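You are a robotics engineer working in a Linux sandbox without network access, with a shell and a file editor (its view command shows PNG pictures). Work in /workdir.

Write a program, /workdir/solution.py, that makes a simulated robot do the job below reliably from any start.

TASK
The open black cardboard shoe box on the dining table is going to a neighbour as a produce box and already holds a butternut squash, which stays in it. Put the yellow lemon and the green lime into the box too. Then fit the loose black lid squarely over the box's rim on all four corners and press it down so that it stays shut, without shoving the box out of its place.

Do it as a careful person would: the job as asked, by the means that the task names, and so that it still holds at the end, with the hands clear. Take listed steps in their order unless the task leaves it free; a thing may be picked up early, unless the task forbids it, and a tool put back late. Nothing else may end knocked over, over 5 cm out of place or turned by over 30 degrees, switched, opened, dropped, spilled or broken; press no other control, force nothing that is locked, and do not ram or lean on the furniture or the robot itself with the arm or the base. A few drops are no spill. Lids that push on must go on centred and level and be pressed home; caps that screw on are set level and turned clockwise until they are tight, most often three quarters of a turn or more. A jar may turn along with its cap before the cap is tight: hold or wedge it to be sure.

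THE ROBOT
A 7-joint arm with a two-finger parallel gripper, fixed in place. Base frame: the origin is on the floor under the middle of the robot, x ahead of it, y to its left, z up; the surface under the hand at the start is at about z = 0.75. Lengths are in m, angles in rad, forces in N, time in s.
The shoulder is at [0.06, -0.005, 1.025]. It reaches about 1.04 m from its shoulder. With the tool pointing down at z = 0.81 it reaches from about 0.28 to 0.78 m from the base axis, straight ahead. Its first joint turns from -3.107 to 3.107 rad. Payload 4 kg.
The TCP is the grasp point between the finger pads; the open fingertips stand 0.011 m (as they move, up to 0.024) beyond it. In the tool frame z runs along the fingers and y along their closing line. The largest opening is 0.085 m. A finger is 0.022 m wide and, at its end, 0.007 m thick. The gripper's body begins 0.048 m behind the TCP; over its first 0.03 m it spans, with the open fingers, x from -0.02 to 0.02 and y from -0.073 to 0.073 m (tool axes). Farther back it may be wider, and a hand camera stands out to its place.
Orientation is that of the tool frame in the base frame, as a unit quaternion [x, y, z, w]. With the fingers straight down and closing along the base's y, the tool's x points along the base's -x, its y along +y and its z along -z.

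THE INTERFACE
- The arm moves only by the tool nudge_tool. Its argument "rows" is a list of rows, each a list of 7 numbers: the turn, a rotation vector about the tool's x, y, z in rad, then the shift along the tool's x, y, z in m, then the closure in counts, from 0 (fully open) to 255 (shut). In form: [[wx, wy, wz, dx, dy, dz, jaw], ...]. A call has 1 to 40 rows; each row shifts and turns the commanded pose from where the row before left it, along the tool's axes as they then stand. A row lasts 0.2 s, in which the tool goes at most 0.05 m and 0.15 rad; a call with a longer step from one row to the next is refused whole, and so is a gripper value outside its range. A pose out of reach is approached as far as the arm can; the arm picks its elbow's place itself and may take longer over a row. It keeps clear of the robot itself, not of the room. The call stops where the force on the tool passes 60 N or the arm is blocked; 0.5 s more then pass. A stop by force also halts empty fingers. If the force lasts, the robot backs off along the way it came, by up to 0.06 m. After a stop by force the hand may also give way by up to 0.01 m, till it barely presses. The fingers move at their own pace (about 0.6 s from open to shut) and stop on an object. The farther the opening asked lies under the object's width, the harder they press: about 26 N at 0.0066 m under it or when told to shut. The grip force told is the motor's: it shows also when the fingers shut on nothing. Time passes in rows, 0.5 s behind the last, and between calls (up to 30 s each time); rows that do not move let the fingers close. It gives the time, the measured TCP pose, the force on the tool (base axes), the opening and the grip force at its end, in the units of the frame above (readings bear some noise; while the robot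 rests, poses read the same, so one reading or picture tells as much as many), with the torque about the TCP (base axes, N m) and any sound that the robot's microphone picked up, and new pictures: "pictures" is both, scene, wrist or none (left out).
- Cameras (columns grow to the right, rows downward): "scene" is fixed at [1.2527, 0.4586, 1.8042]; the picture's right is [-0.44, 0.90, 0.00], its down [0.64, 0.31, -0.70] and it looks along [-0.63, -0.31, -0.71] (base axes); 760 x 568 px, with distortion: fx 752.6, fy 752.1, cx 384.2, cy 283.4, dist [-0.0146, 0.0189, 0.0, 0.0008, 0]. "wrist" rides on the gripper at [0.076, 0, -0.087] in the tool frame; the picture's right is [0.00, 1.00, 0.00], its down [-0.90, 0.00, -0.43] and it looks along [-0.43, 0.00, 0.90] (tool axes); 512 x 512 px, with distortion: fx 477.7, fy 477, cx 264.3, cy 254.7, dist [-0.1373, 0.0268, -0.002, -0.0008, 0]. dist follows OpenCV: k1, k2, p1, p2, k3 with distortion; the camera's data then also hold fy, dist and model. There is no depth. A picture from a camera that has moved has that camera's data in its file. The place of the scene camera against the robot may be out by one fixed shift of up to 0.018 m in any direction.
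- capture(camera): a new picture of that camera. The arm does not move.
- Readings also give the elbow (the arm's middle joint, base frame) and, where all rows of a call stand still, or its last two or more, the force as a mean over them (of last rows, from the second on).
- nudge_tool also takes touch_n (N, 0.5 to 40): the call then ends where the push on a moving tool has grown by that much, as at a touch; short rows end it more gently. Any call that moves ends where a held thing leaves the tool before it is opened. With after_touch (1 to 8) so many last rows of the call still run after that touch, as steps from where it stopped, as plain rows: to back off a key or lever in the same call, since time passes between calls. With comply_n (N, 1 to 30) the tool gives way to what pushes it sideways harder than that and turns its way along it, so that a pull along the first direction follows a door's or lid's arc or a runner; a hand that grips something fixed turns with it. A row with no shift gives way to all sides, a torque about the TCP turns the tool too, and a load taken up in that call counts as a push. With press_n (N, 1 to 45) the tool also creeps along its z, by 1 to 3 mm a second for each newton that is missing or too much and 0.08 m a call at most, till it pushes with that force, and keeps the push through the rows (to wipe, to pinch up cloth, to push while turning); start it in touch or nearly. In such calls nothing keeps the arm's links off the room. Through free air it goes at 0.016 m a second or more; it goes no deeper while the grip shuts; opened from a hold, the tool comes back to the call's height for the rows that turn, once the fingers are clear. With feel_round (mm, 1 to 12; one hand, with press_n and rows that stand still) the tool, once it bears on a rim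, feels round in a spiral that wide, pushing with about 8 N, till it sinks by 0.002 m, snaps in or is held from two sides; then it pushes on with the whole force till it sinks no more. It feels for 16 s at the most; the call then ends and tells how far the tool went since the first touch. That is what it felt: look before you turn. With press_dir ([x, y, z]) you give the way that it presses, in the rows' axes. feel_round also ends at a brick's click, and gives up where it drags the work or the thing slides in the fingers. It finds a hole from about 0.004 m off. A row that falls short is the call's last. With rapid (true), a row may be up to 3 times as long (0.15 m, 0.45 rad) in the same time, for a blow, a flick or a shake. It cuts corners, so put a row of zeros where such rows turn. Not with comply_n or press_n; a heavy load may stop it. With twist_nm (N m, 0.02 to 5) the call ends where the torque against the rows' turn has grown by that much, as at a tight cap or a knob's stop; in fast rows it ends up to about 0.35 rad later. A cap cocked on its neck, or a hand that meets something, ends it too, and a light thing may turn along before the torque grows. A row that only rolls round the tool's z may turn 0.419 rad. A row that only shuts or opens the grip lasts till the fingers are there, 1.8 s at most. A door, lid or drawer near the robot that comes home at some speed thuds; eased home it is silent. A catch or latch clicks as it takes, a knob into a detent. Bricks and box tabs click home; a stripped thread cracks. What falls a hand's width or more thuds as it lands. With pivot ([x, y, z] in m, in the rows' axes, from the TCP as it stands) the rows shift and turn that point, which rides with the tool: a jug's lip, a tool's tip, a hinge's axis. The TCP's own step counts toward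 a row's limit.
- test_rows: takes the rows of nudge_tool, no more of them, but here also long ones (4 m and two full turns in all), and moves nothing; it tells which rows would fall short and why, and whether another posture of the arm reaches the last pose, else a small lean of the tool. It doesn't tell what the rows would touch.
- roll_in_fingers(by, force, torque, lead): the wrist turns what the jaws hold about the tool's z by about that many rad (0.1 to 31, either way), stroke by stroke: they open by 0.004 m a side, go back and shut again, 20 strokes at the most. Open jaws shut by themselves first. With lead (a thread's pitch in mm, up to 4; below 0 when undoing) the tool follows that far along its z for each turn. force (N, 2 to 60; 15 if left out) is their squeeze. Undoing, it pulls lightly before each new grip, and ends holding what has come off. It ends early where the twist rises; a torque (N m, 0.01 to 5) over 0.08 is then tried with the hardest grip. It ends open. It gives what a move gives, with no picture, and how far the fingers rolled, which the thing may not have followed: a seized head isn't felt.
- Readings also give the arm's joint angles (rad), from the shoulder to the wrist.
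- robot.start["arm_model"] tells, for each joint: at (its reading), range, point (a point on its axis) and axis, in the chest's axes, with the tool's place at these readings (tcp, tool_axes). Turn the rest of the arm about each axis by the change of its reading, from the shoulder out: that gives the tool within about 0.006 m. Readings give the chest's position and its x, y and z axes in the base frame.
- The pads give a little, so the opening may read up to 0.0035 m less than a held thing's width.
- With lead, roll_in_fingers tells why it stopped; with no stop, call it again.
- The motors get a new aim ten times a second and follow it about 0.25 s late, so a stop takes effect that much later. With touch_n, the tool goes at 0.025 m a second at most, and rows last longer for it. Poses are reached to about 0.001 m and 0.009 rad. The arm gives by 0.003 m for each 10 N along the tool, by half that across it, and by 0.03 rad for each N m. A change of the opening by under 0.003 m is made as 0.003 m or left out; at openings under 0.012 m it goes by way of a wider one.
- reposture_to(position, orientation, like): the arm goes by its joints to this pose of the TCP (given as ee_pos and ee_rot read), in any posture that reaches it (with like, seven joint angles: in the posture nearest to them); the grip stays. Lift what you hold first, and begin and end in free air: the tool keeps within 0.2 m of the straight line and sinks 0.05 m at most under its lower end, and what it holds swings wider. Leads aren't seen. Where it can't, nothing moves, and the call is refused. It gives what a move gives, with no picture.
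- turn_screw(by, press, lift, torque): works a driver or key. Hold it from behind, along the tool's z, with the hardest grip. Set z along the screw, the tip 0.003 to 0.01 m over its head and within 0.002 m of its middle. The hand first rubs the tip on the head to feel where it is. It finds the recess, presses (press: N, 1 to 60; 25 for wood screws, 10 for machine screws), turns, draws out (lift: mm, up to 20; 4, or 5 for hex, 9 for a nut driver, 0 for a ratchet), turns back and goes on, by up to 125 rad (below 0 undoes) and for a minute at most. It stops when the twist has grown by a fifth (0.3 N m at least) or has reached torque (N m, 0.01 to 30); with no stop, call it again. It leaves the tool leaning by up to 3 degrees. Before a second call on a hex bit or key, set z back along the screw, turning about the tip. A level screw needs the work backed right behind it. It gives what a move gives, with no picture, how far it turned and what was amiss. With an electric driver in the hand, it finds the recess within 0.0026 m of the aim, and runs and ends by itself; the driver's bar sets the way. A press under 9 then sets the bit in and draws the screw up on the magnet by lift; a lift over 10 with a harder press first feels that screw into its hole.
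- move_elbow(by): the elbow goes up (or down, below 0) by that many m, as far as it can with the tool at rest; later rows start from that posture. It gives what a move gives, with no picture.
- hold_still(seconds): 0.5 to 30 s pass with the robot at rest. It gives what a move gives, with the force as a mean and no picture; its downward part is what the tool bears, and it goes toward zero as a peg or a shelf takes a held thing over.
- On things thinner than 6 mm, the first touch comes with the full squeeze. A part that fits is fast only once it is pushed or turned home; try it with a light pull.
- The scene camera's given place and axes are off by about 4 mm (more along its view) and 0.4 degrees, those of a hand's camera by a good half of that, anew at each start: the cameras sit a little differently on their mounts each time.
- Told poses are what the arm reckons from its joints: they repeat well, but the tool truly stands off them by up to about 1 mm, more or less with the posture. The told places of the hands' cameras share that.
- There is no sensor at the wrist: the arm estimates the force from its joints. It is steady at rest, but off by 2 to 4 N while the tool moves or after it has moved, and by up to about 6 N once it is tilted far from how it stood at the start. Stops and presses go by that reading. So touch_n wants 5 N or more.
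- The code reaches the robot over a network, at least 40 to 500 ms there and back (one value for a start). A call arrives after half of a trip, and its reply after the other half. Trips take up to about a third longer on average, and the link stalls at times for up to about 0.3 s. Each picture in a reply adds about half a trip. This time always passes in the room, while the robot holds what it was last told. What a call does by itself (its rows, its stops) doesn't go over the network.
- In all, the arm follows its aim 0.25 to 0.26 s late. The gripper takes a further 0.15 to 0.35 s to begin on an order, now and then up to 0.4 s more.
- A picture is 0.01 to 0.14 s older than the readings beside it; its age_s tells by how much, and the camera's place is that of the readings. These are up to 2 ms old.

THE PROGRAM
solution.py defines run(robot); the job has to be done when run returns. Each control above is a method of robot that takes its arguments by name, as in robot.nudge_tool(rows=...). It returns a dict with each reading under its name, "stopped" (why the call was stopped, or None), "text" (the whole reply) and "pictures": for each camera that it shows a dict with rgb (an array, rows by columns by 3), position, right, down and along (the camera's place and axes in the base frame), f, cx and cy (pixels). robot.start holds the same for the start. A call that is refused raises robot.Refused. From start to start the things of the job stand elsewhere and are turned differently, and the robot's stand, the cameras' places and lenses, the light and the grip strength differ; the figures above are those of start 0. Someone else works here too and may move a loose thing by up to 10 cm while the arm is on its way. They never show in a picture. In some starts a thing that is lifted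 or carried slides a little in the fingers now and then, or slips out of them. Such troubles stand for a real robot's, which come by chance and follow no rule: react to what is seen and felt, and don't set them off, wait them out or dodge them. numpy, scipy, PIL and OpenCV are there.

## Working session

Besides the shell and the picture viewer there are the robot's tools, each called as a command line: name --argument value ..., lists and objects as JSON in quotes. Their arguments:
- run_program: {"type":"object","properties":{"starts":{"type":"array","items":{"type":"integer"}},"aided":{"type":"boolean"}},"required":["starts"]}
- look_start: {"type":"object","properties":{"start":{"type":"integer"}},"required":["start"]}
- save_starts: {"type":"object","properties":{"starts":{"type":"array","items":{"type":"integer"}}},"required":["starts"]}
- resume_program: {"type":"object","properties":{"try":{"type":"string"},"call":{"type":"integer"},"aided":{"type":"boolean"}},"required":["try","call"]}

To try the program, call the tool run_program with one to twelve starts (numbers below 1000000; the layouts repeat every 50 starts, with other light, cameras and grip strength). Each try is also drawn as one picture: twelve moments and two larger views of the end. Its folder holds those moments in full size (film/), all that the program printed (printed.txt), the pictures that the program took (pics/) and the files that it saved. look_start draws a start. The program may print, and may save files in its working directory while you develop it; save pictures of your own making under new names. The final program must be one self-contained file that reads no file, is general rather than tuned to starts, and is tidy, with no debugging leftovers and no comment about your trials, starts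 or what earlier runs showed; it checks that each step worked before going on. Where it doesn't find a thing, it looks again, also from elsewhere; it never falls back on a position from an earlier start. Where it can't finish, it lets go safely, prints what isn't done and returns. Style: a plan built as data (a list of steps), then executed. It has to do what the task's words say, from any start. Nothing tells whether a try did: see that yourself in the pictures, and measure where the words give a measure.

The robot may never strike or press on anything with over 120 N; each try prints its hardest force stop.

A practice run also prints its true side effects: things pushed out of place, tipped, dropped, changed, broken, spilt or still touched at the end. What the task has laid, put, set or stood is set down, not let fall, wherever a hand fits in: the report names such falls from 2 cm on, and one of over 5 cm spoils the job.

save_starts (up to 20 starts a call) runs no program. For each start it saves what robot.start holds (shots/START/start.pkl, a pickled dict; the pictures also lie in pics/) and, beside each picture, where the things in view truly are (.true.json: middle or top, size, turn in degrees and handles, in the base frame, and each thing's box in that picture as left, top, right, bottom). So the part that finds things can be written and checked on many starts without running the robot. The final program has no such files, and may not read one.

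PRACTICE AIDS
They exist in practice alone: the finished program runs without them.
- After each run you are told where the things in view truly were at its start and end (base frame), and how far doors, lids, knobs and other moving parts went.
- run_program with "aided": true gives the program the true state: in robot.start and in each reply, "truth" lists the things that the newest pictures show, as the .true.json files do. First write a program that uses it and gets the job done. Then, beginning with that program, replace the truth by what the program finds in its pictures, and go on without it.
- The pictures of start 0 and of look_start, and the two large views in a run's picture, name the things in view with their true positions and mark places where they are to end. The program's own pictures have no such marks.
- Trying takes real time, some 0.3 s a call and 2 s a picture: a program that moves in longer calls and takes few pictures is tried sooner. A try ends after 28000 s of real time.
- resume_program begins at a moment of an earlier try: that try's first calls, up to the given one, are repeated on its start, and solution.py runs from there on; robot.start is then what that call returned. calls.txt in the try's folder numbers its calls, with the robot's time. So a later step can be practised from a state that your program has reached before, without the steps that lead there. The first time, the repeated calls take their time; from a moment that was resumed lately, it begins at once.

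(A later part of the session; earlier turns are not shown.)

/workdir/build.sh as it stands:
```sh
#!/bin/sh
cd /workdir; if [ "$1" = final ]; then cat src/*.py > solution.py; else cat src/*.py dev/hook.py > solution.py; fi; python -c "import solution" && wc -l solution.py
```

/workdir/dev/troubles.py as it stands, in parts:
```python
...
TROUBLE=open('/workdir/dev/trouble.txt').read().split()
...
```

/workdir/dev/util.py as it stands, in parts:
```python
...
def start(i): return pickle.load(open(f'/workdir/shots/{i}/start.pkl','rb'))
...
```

```bash
cd /workdir && cat src/40_room.py src/50_fruit.py src/60_lid.py
```

```text
# ---------------------------------------------------------------------------------------------
# The room as it has been seen, and the looking itself
# ---------------------------------------------------------------------------------------------

def ball_points(count):
    """Points spread evenly over the unit sphere."""
    z = 1 - (2 * np.arange(count) + 1) / count
    angle = np.arange(count) * np.pi * (3 - np.sqrt(5))
    return np.column_stack([np.sqrt(1 - z * z) * np.cos(angle), np.sqrt(1 - z * z) * np.sin(angle), z])


def block_points(size, open_top):
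    """Points on the sides, and the top if it has one, of a block whose frame is in the middle of its top."""
    x, y = (np.linspace(-s / 2, s / 2, int(s / 0.006)) for s in size[:2])
    z = np.arange(0, -size[2], -0.015)
    faces = [lattice(x, y[[0, -1]], z), lattice(x[[0, -1]], y, z)] + [lattice(x[::2], y[::2], [0.0])] * (not open_top)
    return np.vstack([face.reshape(-1, 3) for face in faces])


def over_block(points, pose, size, margin):
    return block_gap(pose.local(points)[..., :2], 0, size[:2] / 2) < margin


class Room:
    """Where the table and the things of the job were last seen."""

    def __init__(self):
        self.edge = level_pose(0.18, 0.0, TABLE_Z, 0.0)
        self.box = self.lid = self.squash = None
        self.fruit = {}

    def blocks(self):
        return [(pose, size) for pose, size in ((self.box, BOX), (self.lid, LID)) if pose is not None]

    def table_gap(self, points, height=0.0):
        return block_gap(self.edge.local(points), [1.0, 0.0, height - 1.0], [1.0, 2.0, 1.0])

    def headroom(self, points):
        return self.table_gap(points, TALLEST)

    def gap(self, points):
        gaps = [block_gap(pose.local(points), -size[2] / 2 * UP, size / 2) for pose, size in self.blocks()]
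        return np.min(gaps + [self.table_gap(points, FLAT)], 0)

    def surfaces(self, without):
        """Points on the box, the lid, the squash and the other fruit."""
        parts = [pose.place(block_points(size - [CARD, CARD, 0], size is BOX)) for pose, size in self.blocks()]
        parts += [pose.place(ball_points(200) * fruit.radii) for fruit, pose in self.fruit.items() if fruit != without]
        if self.squash is not None:
            skin = np.vstack([x * X + r * ball_points(500) for x, r in SQUASH_BALLS])
            parts.append(self.squash.place(skin[(depth_in_squash(skin) < 0.001) & (skin[:, 2] > -0.02)]))
        return np.vstack(parts)

    def clutter(self, views):
        """Points that fill whatever else stands on the table."""
        points = find_clutter(views)
        other = self.edge.local(points)[:, 0] > 0
        for pose, size in self.blocks():
            other &= ~over_block(points, pose, size, 0.015)
        for fruit, pose in self.fruit.items():
            other &= np.linalg.norm(pose.local(points)[:, :2] / (fruit.radii[:2] + 0.014), axis=1) > 1
        return points[other]

    def move_box(self, pose):
        """Takes note of the box's new pose; what lies in it has moved along."""
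        pose = pointing(pose, self.box.R[:, 0])
        move = pose @ self.box.inverse()
        self.fruit = {fruit: move @ lying if self.in_box(fruit) else lying for fruit, lying in self.fruit.items()}
        self.box, self.squash = pose, move @ self.squash

    def in_box(self, fruit):
        place = self.fruit[fruit].p
        return over_block(place, self.box, BOX, -0.01) and place[2] + fruit.width / 2 < RIM_Z


class Eyes:
    """Takes the pictures."""

    # Where the camera is and what it looks at, to see the table within reach, and then farther round.
    SWEEP = [((0.38, 0.36, 1.33), (0.42, 0.38)), ((0.42, -0.05, 1.33), (0.50, -0.03)),
             ((0.70, -0.25, 1.25), (0.78, -0.08)), ((0.70, 0.30, 1.25), (0.78, 0.12))]
    WIDER_SWEEP = [((0.62, 0.05, 1.40), (0.80, 0.05)), ((0.55, 0.48, 1.35), (0.68, 0.48)),
                   ((0.30, 0.15, 1.40), (0.38, 0.15)), ((0.35, -0.35, 1.38), (0.42, -0.35)),
                   ((0.62, -0.32, 1.33), (0.78, -0.35))]

    def __init__(self, robot, arm):
        self.robot, self.arm = robot, arm
        self.camera, self.views = Camera(), []
        picture = robot.start["pictures"]["wrist"]
        self.mount = arm.pose.inverse() @ camera_pose(picture)
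        self.keep(picture)
        self.scene_camera = Camera()
        self.scene_camera.balance([View(robot.start["pictures"]["scene"], self.scene_camera)])

    def overview(self):
        return View(self.robot.capture(camera="scene")["pictures"]["scene"], self.scene_camera)

    def keep(self, picture):
        self.views.append(View(picture, self.camera, (self.arm.pose, self.arm.opening)))
        return self.views[-1]

    def snap(self):
        return self.keep(self.robot.capture(camera="wrist")["pictures"]["wrist"])

    def look(self, eye, at, rolls=np.radians(np.arange(0, 360, 45))):
        """A view of a point from this place, or from the nearest one in reach; rolls are the picture's ways down."""
        eye = np.array(eye, float)
        for _ in range(8):
            poses = [Pose(eye, frame(at - eye, heading(roll))) @ self.mount.inverse() for roll in rolls]
            ways = [(self.arm.chain([pose]), pose) for pose in poses if pose.p[2] > CLEAR_Z - 0.02]
            ways = [(way, pose) for way, pose in ways if way]
            if ways:
                (_, postures), pose = min(ways, key=lambda option: option[0][0])
                self.arm.travel(postures[0], pose)
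                return self.snap()
            eye += 0.04 * unit(OPEN_AIR - eye)
        raise Trouble("the camera cannot get there")

    def look_down(self, at, height, **more):
        return self.look(at + height * UP, at, **more)

    def sweep(self, stations):
        return [self.look(eye, np.array([*at, TABLE_Z])) for eye, at in stations]


class Watch:
    """Notices from the scene camera that the box or the lid has been moved: brown then shows where it was black."""

    def __init__(self, eyes, size):
        self.eyes, self.size = eyes, size
        self.pose = self.covered = None

    def set_on(self, pose):
        """Watches the thing at this pose from now on, but for what the arm or the other thing may hide of it."""
        if self.pose and apart(pointing(pose, self.pose.R[:, 0]), self.pose) < 0.008:
            return
        arm, view = self.eyes.arm, self.eyes.overview()
        self.pose, self.covered = pose, view.black()
        for block, size in arm.room.blocks():
            around = view.silhouette(block.place(CUBE * (size / 2 + 0.02) - size[2] / 2 * UP))
            self.covered &= around if size is self.size else ~around
        centres, radii = arm.balls(arm.posture)
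        for centre, radius in zip(centres[0], radii):
            self.covered &= ~view.silhouette(centre + CUBE * (radius + 0.015))

    def moved(self):
        """Whether a patch of brown has come to light since the last look."""
        view = self.eyes.overview()
        bared = self.covered & (view.wood() | view.cardboard())
        self.covered &= ~bared
        return ndimage.binary_opening(bared, disc(1)).sum() > max(0.02 * self.covered.sum(), 100)


# ---------------------------------------------------------------------------------------------
# Choosing how to take a fruit and where to set it down
# ---------------------------------------------------------------------------------------------

RELEASE = 0.012


class HandField:
    """The distance from the space that the hand, and a fruit in it, sweep on their way in along the tool's z."""

    STEP = 0.0025
    LOW, HIGH = np.array([-0.09, -0.11, -0.22]), np.array([0.13, 0.11, 0.08])

    def __init__(self, opening, fruit=None, in_hand=None):
        grid = lattice(*(np.arange(a, b, self.STEP, dtype=np.float32) for a, b in zip(self.LOW, self.HIGH)))
        gaps = reduce(np.minimum, (block_gap(grid, *block) for block in zip(*np.float32(hand_blocks(opening)))))
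        if fruit:
            for layer, gap in zip(grid, gaps):
                local = in_hand.local(layer) + 1e-9
                outside = np.linalg.norm(local, axis=-1) * (1 - 1 / np.linalg.norm(local / fruit.radii, axis=-1))
                np.minimum(gap, outside, out=gap)
        self.gaps = np.minimum.accumulate(gaps[..., ::-1], axis=2)[..., ::-1]

    def __call__(self, tcps, tools, points):
        """The distances of the points, for each of a batch of poses."""
        local = (points[None] - tcps[:, None]).astype(np.float32) @ tools.astype(np.float32)
        cells = np.clip((local - self.LOW) / self.STEP + 0.5, 0, np.array(self.gaps.shape) - 1).astype(np.int32)
        return self.gaps[cells[..., 0], cells[..., 1], cells[..., 2]]


def search(cost, low, high, random):
    """Distinct parameter sets between the bounds and their costs, the cheapest first."""
    low, high = np.array(low), np.array(high)
    samples = random.uniform(low, high, (3000, len(low)))
    costs = np.concatenate([cost(part) for part in np.split(samples, 10)])

    def leaders(count):
        order = np.argsort(costs)
        cells = np.round(5 * (samples[order] - low) / (high - low))
        return order[np.sort(np.unique(cells, axis=0, return_index=True)[1])[:count]]

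    for spread, count in ((0.1, 100), (0.07, 60), (0.05, 40), (0.03, 25), (0.02, 20), (0.01, 20)):
        fresh = np.resize(samples[leaders(count)], (600, len(low)))
        fresh = np.clip(fresh + spread * (high - low) * random.normal(size=fresh.shape), low, high)
        samples, costs = np.vstack([samples, fresh]), np.concatenate([costs, cost(fresh)])
    best = leaders(40)
    return samples[best], costs[best]


def leaning(lean_x, lean_y, yaw):
    """Batches of tool axes that point down, turned by yaw and then leaned."""
    return turn(np.column_stack([lean_x, lean_y, 0 * yaw])) @ turn(np.outer(yaw, UP)) @ TOOL_DOWN


def hover(pose):
    """The pose drawn back along the tool's z into free air."""
    return pose.backed((CLEAR_Z - pose.p[2]) / -pose.R[2, 2])


def reach_cost(tcps, tools):
    above = tcps + tools[..., 2] * (CLEAR_Z - tcps[:, 2:]) / tools[:, 2:, 2]
    return (np.maximum(np.maximum(stretch(tcps, tools), stretch(above, tools)) - REACH + 0.025, 0) / 0.01) ** 2


def tightness(gaps, scale):
    """A cost that rises steeply as a gap closes, and on in a straight line beyond."""
    return np.where(gaps > 0, np.exp(-np.abs(gaps) / scale), 1 - gaps / scale)


def lowest_fingertip(tcps, tools, opening):
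    corners = lattice([-0.011, 0.011], [-opening / 2 - 0.008, opening / 2 + 0.008], [fingertip(opening)])
    return tcps[:, 2] + (tools[:, 2] @ corners.reshape(-1, 3).T).min(1)


def nearby(points, place, most, random):
    points = points[np.linalg.norm((points - place)[:, :2], axis=1) < 0.19]
    return np.vstack([random.permutation(points)[:most], place + UP])


def first_in_reach(arm, poses, costs, limit):
    """Of the cheapest few poses that the arm can go in to, the easiest: the pose, and the posture above it."""
    options = []
    for pose, cost in zip(poses, costs):
        if cost > limit or len(options) >= 4:
            break
        way = arm.chain([hover(pose), pose.backed(0.1), pose])
        if way:
            options.append((cost + 0.5 * way[0], pose, way[1][0]))
    if not options:
        raise Trouble("the hand finds no room within reach")
    return min(options, key=lambda option: option[0])[1:]


def plan_grasp(arm, fruit, clutter):
    """A grip across the fruit that keeps the hand off everything else."""
    lying = arm.room.fruit[fruit]
    field = HandField(fruit.opening)
    solid = nearby(arm.room.surfaces(fruit), lying.p, 1500, arm.random)
    clutter = nearby(clutter[::5], lying.p, 1500, arm.random)

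    def poses(x):
        tools = leaning(*x.T[:3])
        return lying.p - x[:, 3:] * tools[..., 2], tools

    def cost(x):
        tcps, tools = poses(x)
        lowest = np.minimum(lowest_fingertip(tcps, tools, fruit.opening), lowest_fingertip(tcps, tools, fruit.width))
        askew = np.abs(tools[..., 1] @ lying.R[:, 0]) * (fruit.length - fruit.width)
        crowding = np.exp(-np.maximum(field(tcps, tools, clutter), 0) / 0.004).sum(1)
        return (25 * tightness(field(tcps, tools, solid).min(1), 0.004) + 2 * np.log1p(crowding)
                + 12 * tightness(lowest - lying.p[2] + fruit.width / 2, 0.002) + reach_cost(tcps, tools)
                + (askew / 0.007) ** 2 + (tools[:, 2, 1] / 0.3) ** 2 + (np.hypot(*x.T[:2]) / 0.5) ** 2
                + (x[:, 3] / 0.008) ** 2)

    x, costs = search(cost, [-0.8, -0.8, -np.pi, 0.0], [0.8, 0.8, np.pi, 0.014], arm.random)
    return first_in_reach(arm, map(Pose, *poses(x)), costs, 30)


def plan_set_down(arm, fruit, in_hand, avoid):
    """A pose that lays the held fruit on the box's floor, with room to open the fingers."""
    box = arm.room.box
    field = HandField(arm.opening + RELEASE, fruit, in_hand)
    solid = arm.room.surfaces(fruit)
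    solid = solid[over_block(solid, box, BOX, 0.005)]

    def poses(x):
        tools = leaning(*x.T[:3])
        sag = np.linalg.norm((tools @ in_hand.R)[:, 2] * fruit.radii, axis=1)
        middles = box.place(np.column_stack([x[:, 3:], CARD - BOX[2] + sag]))
        return middles - tools @ in_hand.p, tools

    def cost(x):
        tcps, tools = poses(x)
        shunned = sum(8 * np.exp(-np.linalg.norm(tcps - place, axis=1) / 0.02) for place in avoid)
        return (20 * tightness(field(tcps, tools, solid).min(1), 0.005) + reach_cost(tcps, tools) + shunned
                + 4 * tightness(lowest_fingertip(tcps, tools, arm.opening) - TABLE_Z - CARD, 0.003)
                + (np.hypot(*x.T[:2]) / 0.3) ** 2)

    bounds = np.array([0.35, 0.35, np.pi, *(BOX[:2] - fruit.width) / 2])
    x, costs = search(cost, -bounds, bounds, arm.random)
    return first_in_reach(arm, map(Pose, *poses(x)), costs, 30)


# ---------------------------------------------------------------------------------------------
# Choosing how to take the lid and how to bring it onto the box
# ---------------------------------------------------------------------------------------------

CARRY_Z = CLEAR_Z + LID[2]
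OVERHANG = 0.065
SLANTS = np.radians([-15, -10, -5, 0, 5, 10])
SLIP_OFF = np.radians(5)  # The lower finger leaves the lid tipped down by this much, or its tip would hook the skirt.
LID_BALLS = lattice([-0.125, -0.04, 0.04, 0.125], [-0.065, 0.065], [-LID[2] / 2]).reshape(-1, 3)

# The lid goes on by one far corner: that corner is hung outside the box's and drawn against its side, then the other
# far corner is let down. Each row: how far that corner is beyond the box's end, beside it and under its rim; how far
# the held corner is beside the box; the pitch and the roll in degrees.
SEATING = [(0.010, 0.015, -0.030, 0.012, 10, 7),
           (0.010, 0.015, 0.013, 0.012, 10, 7),
           (0.008, -0.011, 0.013, 0.005, 10, 7),
           (0.008, -0.011, 0.013, 0.005, 10, -1),
           (0.000, -0.002, 0.030, 0.001, 9.5, 0)]


def lid_grip(side, slant):
    """The tool's pose in the lid's frame, pinching a corner at its -x end with the camera looking along its side.

    The lower finger bears both skirts that meet there, so the lid cannot topple between the pads.
    """
    axes = frame(heading(side * slant), side * UP)
    corner_in_hand = [0.0085 + 0.028 * min(np.tan(slant), 0), 0, -0.006]
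    return Pose(np.array([-1, side, -1]) * LID / 2 - axes @ corner_in_hand, axes)


def fit_held_lid(view, lid, side, random):
    """The pose of the lid in the fingers, from the outline of its side, and how well that shows.

    A lid that slides droops and swivels about the pinched corner. Its side may shine at this low angle, so edges
    count whichever way they step; edges within the side count against it.
    """
    length, y, height = LID[0] / 2, side * (LID[1] / 2 - 0.0005), LID[2] - 0.001
    lines = [(length - x, y, z, 1, X) for x in 0.39 - np.geomspace(0.16, 0.39, 35) for z in (-0.001, -height)]
    lines += [(length - x, y, z, -0.4 if x else 1, UP)
              for x in (0, *np.arange(0.02, 0.1, 0.01)) for z in np.linspace(-0.006, 0.006 - height, 16)]
    points, weights, along = (np.array([line[part] for line in lines]) for part in (slice(3), 3, 4))
    pivot = Pose(np.array([-1, side, -1]) * LID / 2 + [0.014, -side * 0.009, 0], turn(UP, -side * 0.98))
    spread = np.array([0.0002, 0.0002, 0.0008, 0.01, 0.08, 0.04])

    def contrasts(changes, blur):
        moved = [pivot.local(p) @ turn(-changes[:, 3:]) + changes[:, None, :3] for p in (points, points + along / 500)]
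        pixels, ahead = (view.project((lid @ pivot).place(p)) for p in moved)
        tangent = (ahead - pixels) / np.linalg.norm(ahead - pixels, axis=-1, keepdims=True)
        image = cv2.GaussianBlur(np.sqrt(view.colours() + 0.01), (0, 0), blur) * blur
        dy, dx = (view.read(slope, pixels) for slope in np.gradient(image, axis=(0, 1)))
        tx, ty = tangent[..., :1], tangent[..., 1:]
        step = np.maximum(np.linalg.norm(dx * ty - dy * tx, axis=-1) - np.linalg.norm(dx * tx + dy * ty, axis=-1), 0)
        return np.sqrt(step / (step + 0.1)) * view.read(view.clear, pixels)

    changes = random.normal(size=(3000, 6)) * spread + [0, 0, 0, 0, 0.04, 0]
    for blur, scale in ((3, 0.3), (3, 0.2), (2, 0.15), (2, 0.1), (1.5, 0.06), (1.5, 0.04), (1.5, 0.02), (1.5, 0.01)):
        scores = np.concatenate([contrasts(part, blur) @ weights for part in np.array_split(changes, 4)])
        best = changes[np.argsort(0.5 * ((changes / spread) ** 2).sum(1) - scores)[:40]]
        changes = np.vstack([best, np.resize(best, (800, 6)) + scale * spread * random.normal(size=(800, 6))])
    return (lid @ pivot).changed(best[0]) @ pivot.inverse(), contrasts(best[:1], blur)[0, weights > 0].mean()


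def seating_poses(box, low_side):
    """The poses that the lid goes through to get onto the box, with its +x end leading."""
    corner = np.array([LID[0] / 2 - CARD, low_side * (LID[1] / 2 - CARD), -LID[2]])
    poses = []
    for beyond, beside, under, held_beside, pitch, roll in SEATING:
        yaw = low_side * (beside - held_beside) / BOX[0]
        R = turn(UP, yaw) @ turn(Y, np.radians(pitch)) @ turn(X, -low_side * np.radians(roll))
        place = np.array([BOX[0] / 2 + beyond, low_side * (BOX[1] / 2 + beside), -under])
        poses.append(box @ Pose(place - R @ corner, R))
    return poses


def swing(start, end, count=9):
    """Poses that take the wrist round in front of the shoulder from one pose to the other."""
    wrists = [pose.backed(WRIST_BACK).p - SHOULDER for pose in (start, end)]
    polar = np.array([[np.hypot(x, y), np.arctan2(y, x), z] for x, y, z in wrists])
    spin, poses = turn_vector(end.R @ start.R.T), []
    for t in np.linspace(0, 1, count + 1)[1:]:
        radius, azimuth, z = polar[0] + t * (polar[1] - polar[0])
        radius += (0.38 - radius) * 0.7 * np.sin(np.pi * t)
        poses.append(Pose(SHOULDER + radius * heading(azimuth) + z * UP, turn(spin, t) @ start.R).backed(-WRIST_BACK))
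    return poses


def carry_poses(start, box, grip, low_side):
    """The tool's way from a pose in free air with the lid, over the box, down, and away without it."""
    seats = [pose @ grip for pose in seating_poses(box, low_side)]
    away = seats[-1].backed(0.05)
    return swing(start, box.at_height(CARRY_Z) @ grip), [seats[0], seats[2], seats[-1], away, away.at_height(CLEAR_Z)]


class LidPlan(NamedTuple):
    cost: float
    lid: Pose
    box: Pose
    grip: Pose
    side: int
    posture: np.ndarray


def run_up(lid, grip):
    """The tool's way in to the lid: in free air, halfway down, before its end, and round it."""
    grasp = lid @ grip
    before = grasp.backed(0.045)
    return [before.at_height(CARRY_Z - LID[2] / 2), before.at_height(RIM_Z), before, grasp]


def overhang(room, lid, grip):
    """How far the lower finger stays from the table's edge."""
    return -room.edge.local((lid @ grip).place([[x, 0, 0.024] for x in (-0.011, 0.011)]))[:, 0].max()


def plan_lid(arm):
    """The easiest way to pinch a corner of the lid that overhangs the table and carry it onto the box, or None.

    The hand should end up between the box and the table's edge, not low over the things farther in.
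    """
    room, plans = arm.room, []
    for box, lid, side, slant in product(both_ways(room.box), both_ways(room.lid), (1, -1), SLANTS):
        grip = lid_grip(side, slant)
        if overhang(room, lid, grip) < 0.008:
            continue
        way_in = run_up(lid, grip)
        lifted = way_in[-1].at_height(way_in[0].p[2])
        carry, landing = carry_poses(lifted, box, grip, side)
        way = arm.chain(way_in + [way_in[-1].at_height(RIM_Z), lifted] + carry + landing)
        if way:
            farther_in = (box.R @ grip.p) @ room.edge.R[:, 0] > 0
            plans.append(LidPlan(way[0] + 20 * abs(slant) + 25 * farther_in, lid, box, grip, side, way[1][0]))
    return min(plans, key=lambda plan: plan.cost, default=None)
```

```bash
cd /workdir && cat src/70_steps.py
```

```text
# ---------------------------------------------------------------------------------------------
# The steps
# ---------------------------------------------------------------------------------------------

class Job:
    """The robot's parts, and what it has to undo if a step breaks off."""

    def __init__(self, robot):
        self.room = Room()
        self.arm = Arm(robot, self.room)
        self.eyes = Eyes(robot, self.arm)
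        self.box_watch, self.lid_watch = Watch(self.eyes, BOX), Watch(self.eyes, LID)
        self.lid_home = None
        self.way_out, self.trail = [], []
        self.put_back = None

    def back_out(self):
        while self.way_out:
            self.arm.line(self.way_out.pop(0))
        self.arm.rise()

    def let_go(self):
        """Returns what is still held to where it was taken from, and brings the open hand into free air."""
        put_back, self.put_back = self.put_back, None
        if put_back and self.arm.regrip():
            put_back()
        self.arm.load = NO_LOAD
        self.back_out()
        self.arm.set_opening(MAX_OPENING)


def survey(job):
    """Finds the table's edge, the box, the squash and the lid, and calibrates the camera on them."""
    room, eyes = job.room, job.eyes
    for stations in (Eyes.SWEEP, Eyes.WIDER_SWEEP):
        eyes.sweep(stations)
        eyes.camera.balance(eyes.views)
        edge = find_table_edge(eyes.views)
        box = find_rectangle(eyes.views, [view.cardboard() for view in eyes.views], BOX, RIM_Z)
        lid = find_rectangle(eyes.views, [view.black() for view in eyes.views], LID, TABLE_Z + LID[2])
        if edge and box and lid:
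            break
    else:
        raise Trouble("the table's edge, the box or the lid is not to be seen")
    eyes.look_down(lid.p, 0.40)
    above = [eyes.look_down(box.p, 0.38, rolls=box.yaw + side + np.array([0, -0.3, 0.3]))
             for side in (np.pi / 2, -np.pi / 2)]
    (box, lid), shares = fit_blocks(eyes.views, [(BOX, True, box, LEVEL), (LID, False, lid, LEVEL)], calibrate=True)
    if shares.min() < 0.45:
        raise Trouble("the outlines of the box and the lid do not fit")
    room.edge, room.box, room.lid = edge, box, lid
    job.lid_home = lid
    job.box_watch.set_on(box)
    room.squash = find_squash(above[0], box) or find_squash(above[1], box)


def surveyed(job):
    return job.room.squash is not None


def look_closely(job, fruit, rough, from_all_sides):
    """The pose of the fruit that lies about there, from a view from above and views from the sides, or None."""
    radial = unit((rough - SHOULDER) * [1, 1, 0])
    sides = [0.24 * Y - 0.04 * X, -0.24 * Y - 0.04 * X, -0.2 * radial]
    if over_block(rough, job.room.box, BOX, 0):
        sides = [side * 0.1 * job.room.box.R[:, 0] for side in (1, -1, 0.4)]
    sightings = []
    for i, offset in enumerate([-0.02 * radial] + sides):
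        view = job.eyes.look(rough + offset + 0.35 * UP, rough)
        seen = [s for s in sight_fruit(view, fruit) if s.misses(rough) < (0.04 if sightings else 0.16)]
        if seen:
            sightings.append(min(seen, key=lambda s: s.misses(rough)))
            rough = sightings[0].at_height(rough[2]) if len(sightings) == 1 else triangulate(sightings)[0]
        elif i == 1 and not sightings:
            return None
        if len(sightings) >= 2 and (i >= 2 or not from_all_sides):
            place, miss = triangulate(sightings)
            if miss > 0.008:
                return None
            top = min(sightings, key=lambda s: s.ray[2])
            z = TABLE_Z + fruit.width / 2
            z = z if place[2] < z + 0.012 else place[2]
            return level_pose(*top.at_height(z), np.arctan2(top.long_axis[1], top.long_axis[0]))
    return None


def locate(job, fruit, from_all_sides=True):
    """Finds a fruit: where it was last, where earlier pictures show it, or else by sweeping the table again."""
    room, eyes = job.room, job.eyes
    tried, seen_up_to = [], 0
    for stations in ([], Eyes.SWEEP[::-1], Eyes.WIDER_SWEEP):
        eyes.sweep(stations)
        views, seen_up_to = eyes.views[seen_up_to:][-8:], len(eyes.views)
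        places = [s.at_height(TABLE_Z + fruit.width / 2) for view in views[::-1] for s in sight_fruit(view, fruit)]
        if fruit in room.fruit:
            places.insert(0, room.fruit.pop(fruit).p)
        for rough in places:
            if all(np.linalg.norm(rough - place) > 0.05 for place in tried):
                tried.append(rough)
                pose = look_closely(job, fruit, rough, from_all_sides)
                if pose:
                    room.fruit[fruit] = pose
                    return
        tried = []
    raise Trouble(f"the {fruit.name} is not to be seen")


def check_unmoved(job, fruit):
    """Makes sure, from where the hand is, that the fruit still lies where it was measured."""
    view = job.eyes.snap()
    body = job.room.fruit[fruit].place(0.75 * fruit.radii * ball_points(300))
    sight_lines = body + np.linspace(0.1, 1, 40)[:, None, None] * (view.pose.p - body)
    pixels = view.project(body)[None]
    in_sight = (job.room.gap(sight_lines).min(0) > 0.002) & (view.read(view.clear, pixels)[0] > 0.9)
    if in_sight.sum() > 40 and view.read(fruit_mask(view, fruit), pixels)[0, in_sight].mean() < 0.85:
        raise Trouble(f"the {fruit.name} is no longer where it was")


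def check_box_unmoved(job):
    if job.box_watch.moved():
        raise Trouble("the box is no longer where it was")


def pick(job, fruit):
    """Takes a fruit and lifts it into free air; gives its pose in the hand."""
    arm, room = job.arm, job.room
    grasp, posture = plan_grasp(arm, fruit, room.clutter(job.eyes.views))
    above = hover(grasp)
    arm.travel(posture, above)
    arm.set_opening(fruit.opening)
    check_unmoved(job, fruit)
    job.way_out = [above]
    arm.line(grasp.backed(0.06))
    check_unmoved(job, fruit)
    if arm.line(grasp, step=0.005, touch=TOUCH_N) and np.linalg.norm(arm.pose.p - grasp.p) > 0.008:
        raise Trouble(f"the hand met something on its way to the {fruit.name}")
    arm.set_opening(2 * np.linalg.norm(grasp.R[:, 1] @ room.fruit[fruit].R * fruit.radii) + 0.008)
    if not arm.squeeze():
        arm.set_opening(fruit.opening)
        raise Trouble(f"the fingers missed the {fruit.name}")

    def put_back():
        job.back_out()
        arm.travel(posture, above)
        job.way_out = [above]
        lower_and_release(job, grasp)

    job.put_back = put_back
    in_hand = arm.aim.inverse() @ room.fruit[fruit]
    in_hand = Pose(in_hand.p * [1, 0, 1], in_hand.R)
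    arm.load = np.array([[*in_hand.p, fruit.length / 2]])
    arm.line(grasp.backed(0.015), step=0.005)
    if not arm.regrip():
        raise Trouble(f"the {fruit.name} did not come up with the fingers")
    job.back_out()
    return in_hand


def lower_and_release(job, goal, at_most=np.inf):
    """Lowers a held fruit till it bears and opens the fingers, unless it bears more than so far above the goal."""
    arm = job.arm
    arm.check_holding()
    arm.line(goal.backed(0.13), step=0.025)
    arm.line(goal.backed(-0.004), step=0.005, touch=TOUCH_N)
    arm.check_holding()
    if arm.pose.p[2] - goal.p[2] > at_most:
        return False
    arm.set_opening(min(arm.opening + RELEASE, MAX_OPENING))
    job.put_back, arm.load = None, NO_LOAD
    arm.line(arm.aim.backed(0.05), step=0.012)
    return True


def put_in_box(job, fruit):
    arm, room = job.arm, job.room
    if job.box_watch.moved():
        measure_box(job)
    locate(job, fruit)
    if room.in_box(fruit):
        return
    in_hand, blocked = pick(job, fruit), []
    for at_most in (0.016, 0.016, 0.03):
        goal, posture = plan_set_down(arm, fruit, in_hand, blocked)
        arm.travel(posture, hover(goal))
        check_box_unmoved(job)
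        job.way_out = [hover(goal)]
        room.fruit[fruit] = goal @ in_hand
        released = lower_and_release(job, goal, at_most)
        job.back_out()
        if released:
            arm.set_opening(MAX_OPENING)
            return
        blocked.append(goal.p)
    raise Trouble(f"the {fruit.name} does not get down to the box's floor")


def lies_in_box(job, fruit):
    locate(job, fruit, from_all_sides=False)
    return job.room.in_box(fruit)


def measure_lid(job):
    """Finds the lid on the table afresh."""
    room, eyes = job.room, job.eyes
    views = []
    for stations in ([], Eyes.SWEEP, Eyes.WIDER_SWEEP):
        views += eyes.sweep(stations) or [eyes.look_down(job.lid_home.p, 0.50)]
        lid = find_rectangle(views, [view.black() for view in views], LID, TABLE_Z + LID[2])
        if lid:
            (lid,), share = fit_blocks([eyes.look_down(lid.p, 0.40), views[0]], [(LID, False, lid, LEVEL)])
            if share[0] > 0.45:
                room.lid = lid
                job.lid_watch.set_on(lid)
                return
    raise Trouble("the lid is not to be seen on the table")


def measure_box(job):
    """Finds the open box and the squash in it afresh."""
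    room, eyes = job.room, job.eyes
    box = room.box
    for stations in ([], [], Eyes.SWEEP, []):
        views = eyes.sweep(stations) or [eyes.look_down(box.p, 0.38)]
        box = find_rectangle(views, [view.cardboard() for view in views], BOX, RIM_Z) or box
        (fitted,), share = fit_blocks(views[-1:], [(BOX, True, box, LEVEL)])
        if share[0] > 0.8:
            room.move_box(fitted)
            room.squash = find_squash(views[-1], fitted) or room.squash
            job.box_watch.set_on(room.box)
            return
    raise Trouble("the box's rim is not to be seen")


def point_down(job, poses_for, yaw, opening=0.0):
    """Brings the fingers, pointing down or nearly, above the first of the poses that go with the easiest axes."""
    arm = job.arm
    for lean in (0.0, 0.2, 0.4):
        options = []
        for quarter in range(4):
            axes = turn(UP, yaw + quarter * np.pi / 2) @ TOOL_DOWN
            outwards = unit((poses_for(axes)[0].p - SHOULDER) * [1, 1, 0])
            poses = poses_for(turn(np.cross(outwards, UP), lean) @ axes)
            way = arm.chain([poses[0].at_height(CLEAR_Z)] + poses)
            if way:
                options.append((way[0], way[1][0], poses))
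        if options:
            _, posture, poses = min(options, key=lambda option: option[0])
            arm.travel(posture, poses[0].at_height(CLEAR_Z))
            arm.set_opening(opening)
            return poses
    raise Trouble("the place is out of reach")


def touch_lid(job, on_top):
    """Comes down on the lid's top from above."""
    job.way_out = [on_top.at_height(CLEAR_Z)]
    job.arm.line(on_top.shifted(0.015 * UP))
    if not job.arm.line(on_top.shifted(-0.012 * UP), step=0.003, touch=TOUCH_N):
        raise Trouble("the fingers did not meet the lid")


def draw_lid_to_edge(job):
    """Slides the lid under two fingertips till its end overhangs the table, beside the box as it lay at first."""
    arm, room = job.arm, job.room
    lid = pointing(room.lid, room.edge.R[:, 0])
    goal = room.edge.shifted(room.edge.R @ [LID[0] / 2 - OVERHANG, room.edge.local(job.lid_home.p)[1], LID[2]])
    slide = goal @ lid.inverse()

    def poses_for(axes):
        on_top = Pose(lid.p, axes).backed(fingertip(MAX_OPENING))
        return [on_top, slide @ on_top]

    on_top, _ = point_down(job, poses_for, lid.yaw, MAX_OPENING)
    touch_lid(job, on_top)
    job.way_out = []
    arm.nudge([[0, 0, 0, 0, 0, 0, arm.jaw]] * 8, press_n=20)
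    arm.nudge(arm.rows(slide @ arm.aim, 0.004, 0.03)[:40], press_n=20)
    arm.rise()


class HeldLid:
    """Keeps track of how the fingers hold the lid, from the moment that they have shut on it."""

    def __init__(self, job, plan):
        self.job, self.plan, self.grip = job, plan, plan.grip
        self.at_first = self.see() or plan.grip.inverse()

    def see(self):
        """The lid's pose in the tool's frame, or None if it does not show clearly."""
        arm = self.job.arm
        arm.check_holding()
        lid, contrast = fit_held_lid(self.job.eyes.snap(), arm.pose @ self.plan.grip.inverse(), self.plan.side,
                                     arm.random)
        return arm.pose.inverse() @ lid if contrast > 0.42 else None

    def has_slid(self):
        """Looks at the lid and corrects the grip; tells whether it had to."""
        seen = self.see()
        grip = self.plan.grip @ self.at_first @ seen.inverse() if seen else self.grip
        slid = apart(grip.inverse(), self.grip.inverse()) > 0.004
        if slid:
            self.grip = grip
        return slid


def take_lid(job, plan):
    """Pinches the lid's corner and lifts it."""
    arm = job.arm
    above, _, before, grasp = run_up(plan.lid, plan.grip)
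    arm.travel(plan.posture, above)
    if job.lid_watch.moved():
        raise Trouble("the lid is no longer where it was")
    job.way_out = [above]
    arm.line(before)
    lid, contrast = fit_held_lid(job.eyes.snap(), plan.lid, plan.side, arm.random)
    if contrast < 0.35 or apart(lid, plan.lid) > 0.012:
        raise Trouble("the lid is no longer where it was")
    job.way_out = [before, above]
    arm.line(grasp, step=0.01)
    arm.shut()
    if abs(arm.opening - LID[2]) > 0.004:
        arm.set_opening(MAX_OPENING)
        raise Trouble("the fingers missed the lid")
    held = HeldLid(job, plan)

    def put_back():
        job.back_out()
        while job.trail:
            arm.step_to(*job.trail.pop())
        held.has_slid()
        arm.line(plan.lid @ held.grip, step=0.01)
        arm.set_opening(MAX_OPENING)
        job.way_out = [arm.aim.backed(0.045)]

    job.put_back, job.way_out, job.trail = put_back, [], []
    arm.load = np.column_stack([plan.grip.local(LID_BALLS), np.full(len(LID_BALLS), 0.03)])
    job.room.lid = None
    arm.line(grasp.at_height(grasp.p[2] + 0.02), step=0.005)
    arm.line(grasp.at_height(above.p[2]), step=0.02)
    job.trail.append((arm.posture, arm.aim))
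    return held


def carry_lid(job, plan):
    """Swings the lid round till it is over the box."""
    arm = job.arm
    carry, landing = carry_poses(arm.aim, plan.box, plan.grip, plan.side)
    for ahead in (landing, landing, landing[:3]):
        way = arm.chain(carry + ahead, from_here=True)
        if way:
            break
    else:
        raise Trouble("the arm finds no way to the box with the lid")
    for posture, pose in zip(way[1], carry):
        arm.step_to(posture, pose)
        job.trail.append((posture, pose))


def seat_lid(job, plan, held):
    """Hangs the lid's far end over the rim, lets its near end down and draws the fingers out."""
    arm = job.arm
    over, hung, *seats = seating_poses(plan.box, plan.side)
    check_box_unmoved(job)
    held.has_slid()
    for stage, step in ((over, 0.012), (hung, 0.004)):
        for _ in range(3):
            arm.line(stage @ held.grip, step=step, swing=0.02)
            if not held.has_slid():
                break
        job.way_out.insert(0, arm.aim)
    for seat in seats:
        arm.line(seat @ held.grip, step=0.004, swing=0.02)
    arm.set_opening(arm.opening + 0.006)
    job.put_back, arm.load, job.room.lid = None, NO_LOAD, seats[-1]
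    job.way_out = [arm.aim.backed(0.055)]
    arm.line(arm.aim.changed([0, 0, -0.008, plan.side * SLIP_OFF, 0, 0]), step=0.002, swing=0.02)
    job.way_out = [arm.aim.backed(0.047)]
    arm.line(arm.aim.backed(0.028), step=0.002)
    job.back_out()
    arm.set_opening(MAX_OPENING)


def lay_lid(job):
    """Takes the lid by a corner that overhangs the table, carries it to the box and hangs it over the rim."""
    if job.room.lid is None and see_lid_on_box(job):
        return
    for _ in range(3):
        measure_lid(job)
        measure_box(job)
        plan = plan_lid(job.arm)
        if plan:
            held = take_lid(job, plan)
            carry_lid(job, plan)
            seat_lid(job, plan, held)
            return
        draw_lid_to_edge(job)
    raise Trouble("no corner of the lid can be taken and carried to the box")


def see_lid_on_box(job):
    """The lid's pose on the box, however it is tilted, or None."""
    room = job.room
    views = [job.eyes.look(room.box.place([end, 0, 0.44]), room.box.p) for end in (-0.1, 0.1)]
    rough = find_rectangle(views, [view.black() for view in views], LID, SHUT_Z)
    if not rough or np.linalg.norm(rough.p - room.box.p) > 0.08:
        rough = room.box.at_height(SHUT_Z)
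    fits = []
    for pitch, roll in ((0, 0), (6, 0), (-6, 0), (0, 9), (0, -9)):
        guess = pointing(rough, room.box.R[:, 0]).changed([0, 0, 0.016 * bool(pitch or roll),
                                                           *np.radians([roll, pitch, 0])])
        (lid,), share = fit_blocks(views, [(LID, False, guess, FREE)], widths=(30, 14, 8, 4, 3))
        fits.append((share[0], lid))
    share, lid = max(fits, key=lambda fit: fit[0])
    top = lid.place(lattice(*(np.linspace(-0.4, 0.4, 9) * s for s in LID[:2]), [0.0])[:, :, 0])
    brown, seen = mosaic(views, [view.tones()[1] > 0.4 for view in views], top)
    if share < 0.45 or brown[seen].mean() > 0.5:
        return None
    room.lid = lid
    return lid


def lid_is_on_box(job):
    return see_lid_on_box(job) is not None


def sits_square(lid):
    heights = corners(lid)[:, 2] - SHUT_Z
    return heights.max() < 0.012 and np.ptp(heights) < 0.010


def square_lid(job):
    """Nudges the side of the lid that hangs low and sticks out, so that the opposite skirt drops over the rim."""
    arm, room = job.arm, job.room
    lid = room.lid
    if sits_square(lid):
        return
    off = room.box.inverse() @ lid
    outs = [side * np.eye(3)[axis] for axis in (0, 1) for side in (1, -1)]
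    out = max(outs, key=lambda out: off.p @ out - (off.R @ (out * LID))[2])
    edge = lid.place(out * LID / 2)
    outwards = unit(lid.R @ out * [1, 1, 0])
    stroke = np.clip(off.p @ out + 0.002, 0.008, 0.03)
    lift = 0.012 * abs(out[1])

    def poses_for(axes):
        touching = edge + np.abs(outwards @ axes[:, :2]) @ [0.011, 0.012] * outwards + 0.004 * UP
        return [Pose(touching + by * outwards + up * UP, axes) for by, up in ((0.014, 0), (-0.002, 0), (-stroke, lift))]

    beside, touching, pushed = point_down(job, poses_for, lid.yaw)
    job.way_out = [beside, beside.at_height(CLEAR_Z)]
    arm.line(beside.shifted(0.04 * UP))
    if arm.line(beside, step=0.005, touch=TOUCH_N):
        raise Trouble("the fingers landed on something beside the lid")
    arm.line(touching, step=0.003)
    arm.line(pushed, step=0.001)
    job.back_out()
    arm.set_opening(MAX_OPENING)


def lid_is_square(job):
    lid = see_lid_on_box(job)
    return lid is not None and sits_square(lid)


def press_lid(job):
    """Presses the middle of the lid till it snaps home."""
    arm, lid = job.arm, job.room.lid
    on_top, = point_down(job, lambda axes: [Pose(lid.p, axes).backed(fingertip(0))], lid.yaw)
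    touch_lid(job, on_top)
    for force in (35, 45):
        arm.nudge([[0, 0, 0, 0, 0, 0, arm.jaw]] * 15, press_n=force)
        if arm.heard_snap:
            break
    job.back_out()
    arm.set_opening(MAX_OPENING)


def lid_is_shut(job):
    return lid_is_square(job) and job.arm.heard_snap


# ---------------------------------------------------------------------------------------------
# The plan
# ---------------------------------------------------------------------------------------------

class Step(NamedTuple):
    goal: str
    action: Callable
    check: Callable
    things: tuple = ()
    tries: int = 4


PLAN = [
    Step("find the box, the squash and the lid", survey, surveyed, tries=3),
    Step("put the lemon into the box", put_in_box, lies_in_box, (LEMON,), tries=6),
    Step("put the lime into the box", put_in_box, lies_in_box, (LIME,), tries=6),
    Step("lay the lid on the box", lay_lid, lid_is_on_box),
    Step("fit the lid over all four corners", square_lid, lid_is_square, tries=6),
    Step("press the lid shut", press_lid, lid_is_shut, tries=3),
]


def attempt(job, goal, action, *things):
    """Calls an action and gives its result, or says what went wrong and gives False."""
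    try:
        return action(job, *things)
    except (Trouble, job.arm.robot.Refused) as trouble:
        print(f"{goal}: {trouble}")
        return False


def carry_out(job, step):
    """Does a step till its check passes; tells whether it did."""
    for _ in range(step.tries):
        if attempt(job, step.goal, step.action, *step.things) is False:
            attempt(job, "let go", Job.let_go)
        elif attempt(job, step.goal, step.check, *step.things):
            return True
    return False


def run(robot):
    job = Job(robot)
    for i, step in enumerate(PLAN):
        if not carry_out(job, step):
            print("Not done:", "; ".join(left.goal for left in PLAN[i:]))
            return
    print("The lemon and the lime are in the box, and its lid is shut.")
```

```bash
cd /workdir && cat dev/troubles.py dev/trouble.txt; cat dev/hook.py; cat nt.sh; ls runs | tail -20
```

```text
# ---- dev: made-up troubles, chosen by the file dev/trouble.txt
TROUBLE=open('/workdir/dev/trouble.txt').read().split()
_done=set()
def once(name):
    if name in TROUBLE and name not in _done: _done.add(name); _note(_SPY.n,'!!!! trouble',name); return True
def shove(job,point,direction,dist,z):
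    arm=job.arm; d=unit(direction)
    def pf(axes): return [Pose(np.array([*point,z])+b*d,axes) for b in (-0.03,dist-0.012)]
    a,b=point_down(job,pf,np.arctan2(d[1],d[0]))
    arm.line(a,step=0.005,touch=7); arm.line(b,step=0.005); arm.line(b.shifted(-0.02*d)); arm.rise(); arm.set_opening(MAX_OPENING)
_pick=pick
def pick(job,fruit):
    if fruit is LEMON and once('lemon_off') or fruit is LIME and once('lime_off'):
        job.room.fruit[fruit]=job.room.fruit[fruit].shifted(np.array([-0.01,-0.08,0]) if fruit is LEMON else np.array([0.02,0.02,0]))
    if fruit is LIME and once('box_moved'):
        b=job.room.box; shove(job,b.p[:2]+[0.02,-0.1555],Y,0.03,0.84)
    r=_pick(job,fruit)
    return r
_regrip=Arm.regrip
def regrip(self):
    r=_regrip(self)
    if len(self.load)==1 and (self.opening>0.05 and once('lemon_slip') or self.opening<0.05 and once('lime_slip')):
        self.line(self.aim.backed(0.03)); j=self.jaw; self.set_opening(MAX_OPENING); self.line(self.aim.backed(0.05)); self.jaw=j; self.nudge([[0,0,0,0,0,0,j]]*5)
    return r
Arm.regrip=regrip
_take=take_lid
def take_lid(job,plan):
    l=job.room.lid
    if once('lid_side'): shove(job,l.p[:2]+[0.09,-0.0995],Y,0.05,0.785)
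    if once('lid_in'): shove(job,l.p[:2]+[-0.1595,0.02],X,0.055,0.785)
    if once('lid_out'): shove(job,l.p[:2]+[0.1595,0.0],-X,0.04,0.785)
    if once('box_late'): b=job.room.box; shove(job,b.p[:2]+[-0.0955,-0.03],X,0.03,0.84)
    return _take(job,plan)
lime_off lemon_slip box_moved lid_side


# ---- dev hook
import pickle, time, traceback
_LOG=[]; _run=run; _carry=carry_out; _last={}
def _note(*a):
    with open('notes.txt','a') as f: print(*a,file=f)
class _Spy:
    def __init__(s,r): s._r=r; s.start=r.start; s.Refused=r.Refused; s.n=0
    def __getattr__(s,n):
        def f(**k):
            s.n+=1
            try: r=getattr(s._r,n)(**k)
            except s.Refused as e: _note(s.n,n,'REFUSED',str(e)[:200],np.round(s.last['joint angles'],2),np.round(k.get('like',0),2),np.round(s.last['ee_pos'],2),np.round(k.get('position',0),2)); raise
            if n=='test_rows':
                if 'every row is in reach' not in r['text']: _last['tr']=1; _note(s.n,'test',r['text'][:300].replace('\n',' | '),list(r))
                return r
            if n=='capture':
                _LOG.append({'n':s.n,'pictures':r['pictures'],'truth':r.get('truth'),**{x:s.last[x] for x in ('ee_pos','ee_rot','gripper_width')}})
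                t=r.get('truth') or []; t=t['things'] if isinstance(t,dict) else t
                for x in t:
                    if x['name'] not in ('lemon','lime','shoe box','box lid','butternut squash'): continue
                    v=np.array([*x['centre'],x['yaw']/1000,x.get('tilt',0)/1000])
                    if x['name'] not in _last or np.abs(v-_last[x['name']]).max()>0.0015: _note(s.n,'   T',x['name'],x['centre'],x['yaw'],x.get('tilt')); _last[x['name']]=v
                return r
            s.last=r
            heard=[l for l in r['text'].split('\n') if 'heard' in l]
            if r['stopped'] or heard or 'press_n' in k: _note(s.n,n,round(r['time_s']),np.round(r['ee_pos'],3),'w',r['gripper_width'],'F',r['contact_force'],r['stopped'],heard)
            return r
        return f
def _wrap(name,show):
    f=globals()[name]
    def g(*a,**k):
        r=f(*a,**k); _note(_SPY.n,name,show(r,*a)); return r
    globals()[name]=g
_P=lambda p:None if p is None else f'{np.round(p.p,4)} yaw {np.degrees(p.yaw):.1f} up {np.round(np.degrees(p.R[:2,2]),1)}'
_wrap('look_closely',lambda r,*a:(a[1].name,_P(r)))
_wrap('plan_grasp',lambda r,*a:(np.round(r[0].p,3),np.round(r[0].R[:,2],2),np.round(r[0].R[:,1],2)))
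_wrap('plan_set_down',lambda r,*a:(np.round(r[0].p,3),np.round(r[0].R[:,2],2),'w',a[0].opening,a[0].reading['grip_force']))
_wrap('plan_lid',lambda r,*a:r and (round(r.cost,1),r.side,np.round(r.grip.R[:,2],2),_P(r.lid),_P(r.box)))
_wrap('see_lid_on_box',lambda r,*a:(_P(r),None if r is None else np.round((corners(r)[:,2]-SHUT_Z)*1000)))
_wrap('fit_held_lid',lambda r,v,l,s,_:(round(float(r[1]),2),np.round(1000*(l.local(r[0].place(np.array([.5,s/2,-1])*LID))-np.array([.5,s/2,-1])*LID),1)[1:]))
_wrap('survey',lambda r,j:(_P(j.room.box),_P(j.room.lid),_P(j.room.squash),_P(j.room.edge),np.round(j.eyes.camera.error*1000,1)))
_wrap('fit_blocks',lambda r,v,b,*a:(len(v),[x[1] for x in b],np.round(r[1],2)))
_moved=Watch.moved
def _m(self):
    keep=self.eyes.overview; v=keep(); c=self.covered.copy(); self.eyes.overview=lambda:v; r=_moved(self); del self.eyes.overview
    _note(_SPY.n,'watch',r,int(ndimage.binary_opening(c & (v.wood() | v.cardboard()), disc(1)).sum()),int(self.covered.sum())); return r
Watch.moved=_m
def carry_out(job,step):
    global _JOB; _JOB=job
    r=_carry(job,step); _note(_SPY.n,'==',step.goal,r,round(job.arm.reading['time_s'])); return r
def run(robot):
    global _SPY; _SPY=_Spy(robot); _SPY.last=robot.start
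    try: _run(_SPY)
    except Exception: print(traceback.format_exc()[-900:])
    finally: import resource; _note('rss',resource.getrusage(0).ru_maxrss//1000,'cpu',round(time.process_time())); pickle.dump({'start':robot.start,'log':_LOG,'gains':_JOB.eyes.camera.gains,'error':_JOB.eyes.camera.error},open('log.pkl','wb'))
#!/bin/sh
sed -e 's/stopped in row [0-9]*: the force on the tool changed.*got/TOUCH/; s/; the commanded pose is now the measured one//; s/array(//g; s/ up \[0. 0.\]//g; s/np.float64//g' /workdir/runs/$1/notes.txt | grep -v 'test every' | cut -c1-${2:-170}
036_start500038
037_start101
038_start2006
039_start5012
040_start103
040_start108
040_start111
040_start134
040_start216
040_start320
040_start425
040_start529
040_start636
040_start741
040_start845
040_start947
041_start20
041_start636
042_start20
042_start636
```

```bash
cd /workdir && ./nt.sh 042_start20 170 | grep -v fit_blocks | tail -42; cat runs/042_start20/printed.txt; cat runs/042_start636/printed.txt
cat >> dev/troubles.py <<'E'
_run2=run
def run(robot):
    global TROUBLE
    if TROUBLE[0]=='one_of':
        k=int(round(robot.start['pictures']['wrist']['f']*10))%(len(TROUBLE)-1); TROUBLE=[TROUBLE[1+k]]
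    _run2(robot)
E
echo "one_of lid_side lid_in lid_out box_late" > dev/trouble.txt; ./build.sh; cat dev/troubles.py >> solution.py
```

```text
141    T butternut squash [0.635, 0.103, 0.804] -90.0 0
143 watch True 1382 9177
152 look_closely ('lime', '[0.793  0.0024 0.7735] yaw -145.0')
152 plan_grasp ([0.792, 0.001, 0.781]), [ 0.17,  0.13, -0.98]), [ 0.6, -0.8,  0. ]))
165 nudge_tool 263 [0.791 0.002 0.781] w 0.0464 F [0.2, -0.2, -0.1] stopped in row 5: the held thing left the tool []
172 plan_set_down ([0.549, 0.133, 0.784]), [-0.01,  0.05, -1.  ]), 'w', 0.0449, 20.6)
176    T lime [0.55, 0.124, 0.972] -14.0 12
176 watch False 0 10417
180 nudge_tool 289 [0.55  0.132 0.787] w 0.0444 F [0.8, -0.3, -1.3] TOUCH []
188    T lime [0.559, 0.142, 0.777] -19.0 27
190 look_closely ('lime', '[0.5613 0.1412 0.7735] yaw 161.5')
190 == put the lime into the box True 303
197 plan_lid ((9.7), 1, [1., 0., 0.]), '[0.5021 0.3896 0.786 ] yaw -0.1', '[0.6014 0.1035 0.866 ] yaw 90.0')
197 !!!! trouble lid_side
201 nudge_tool 326 [0.592 0.26  0.889] w 0.0 F [-0.6, -1.5, 2.2] TOUCH []
203 nudge_tool 329 [0.599 0.292 0.884] w 0.0 F [0.2, -1.8, 0.8] stopped in row 13: the force on the tool passed its limit at 60 N (the readings are from after the stop) [
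208    T lemon [0.545, 0.045, 0.782] -10.0 27
208    T shoe box [0.591, 0.114, 0.808] -94.0 0
208    T lime [0.553, 0.155, 0.777] -23.0 27
210    T butternut squash [0.626, 0.11, 0.804] -94.0 0
213 plan_lid ((8.9), 1, [1., 0., 0.]), '[0.5019 0.3899 0.786 ] yaw -0.1', '[0.5927 0.1131 0.866 ] yaw 86.2')
219 watch False 0 26432
222 fit_held_lid (0.63, [1.2, 2.5]))
226 fit_held_lid (0.64, [-0.3,  1.2]))
240    T box lid [0.593, 0.111, 0.998] -94.0 0
240 watch False 0 10800
241 fit_held_lid (0.78, [-2. ,  0.9]))
244    T box lid [0.579, 0.13, 0.952] -93.0 12
244 fit_held_lid (0.75, [-0.6,  1.1]))
247    T box lid [0.578, 0.13, 0.909] -93.0 12
247 fit_held_lid (0.67, [-0.1,  0.4]))
268    T box lid [0.592, 0.119, 0.867] -93.0 6
271 see_lid_on_box ('[0.5938 0.1205 0.8862] yaw 86.5 up [0.3 6.5]', [34., 34., -2., -2.]))
271 == lay the lid on the box True 428
288    T box lid [0.591, 0.113, 0.853] -94.0 0
290 see_lid_on_box ('[0.5933 0.1133 0.8729] yaw 86.3 up [0.1 0.7]', [5., 5., 1., 1.]))
290 == fit the lid over all four corners True 453
297 nudge_tool 465 [0.594 0.114 0.895] w 0.0 F [0.1, 0.0, 2.2] TOUCH ['heard: snap']
298 nudge_tool 469 [0.594 0.114 0.894] w 0.0 F [-6.8, 0.8, 34.9] None []
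307 see_lid_on_box ('[0.5941 0.1131 0.8729] yaw 86.4 up [-0.1  0.7]', [5., 4., 1., 1.]))
307 == press the lid shut True 479
rss 303 cpu 53
put the lemon into the box: what the fingers held has slipped out
put the lime into the box: the lime is no longer where it was
lay the lid on the box: the arm was stopped (stopped in row 13: the force on the tool passed its limit at 60 N (the readings are from after the stop); the commanded pose is now the measured one)
The lemon and the lime are in the box, and its lid is shut.
put the lemon into the box: what the fingers held has slipped out
put the lime into the box: the lime is no longer where it was
lay the lid on the box: the arm was stopped (stopped in row 12: the force on the tool passed its limit at 60 N (the readings are from after the stop); the commanded pose is now the measured one)
The lemon and the lime are in the box, and its lid is shut.
1875 solution.py
```

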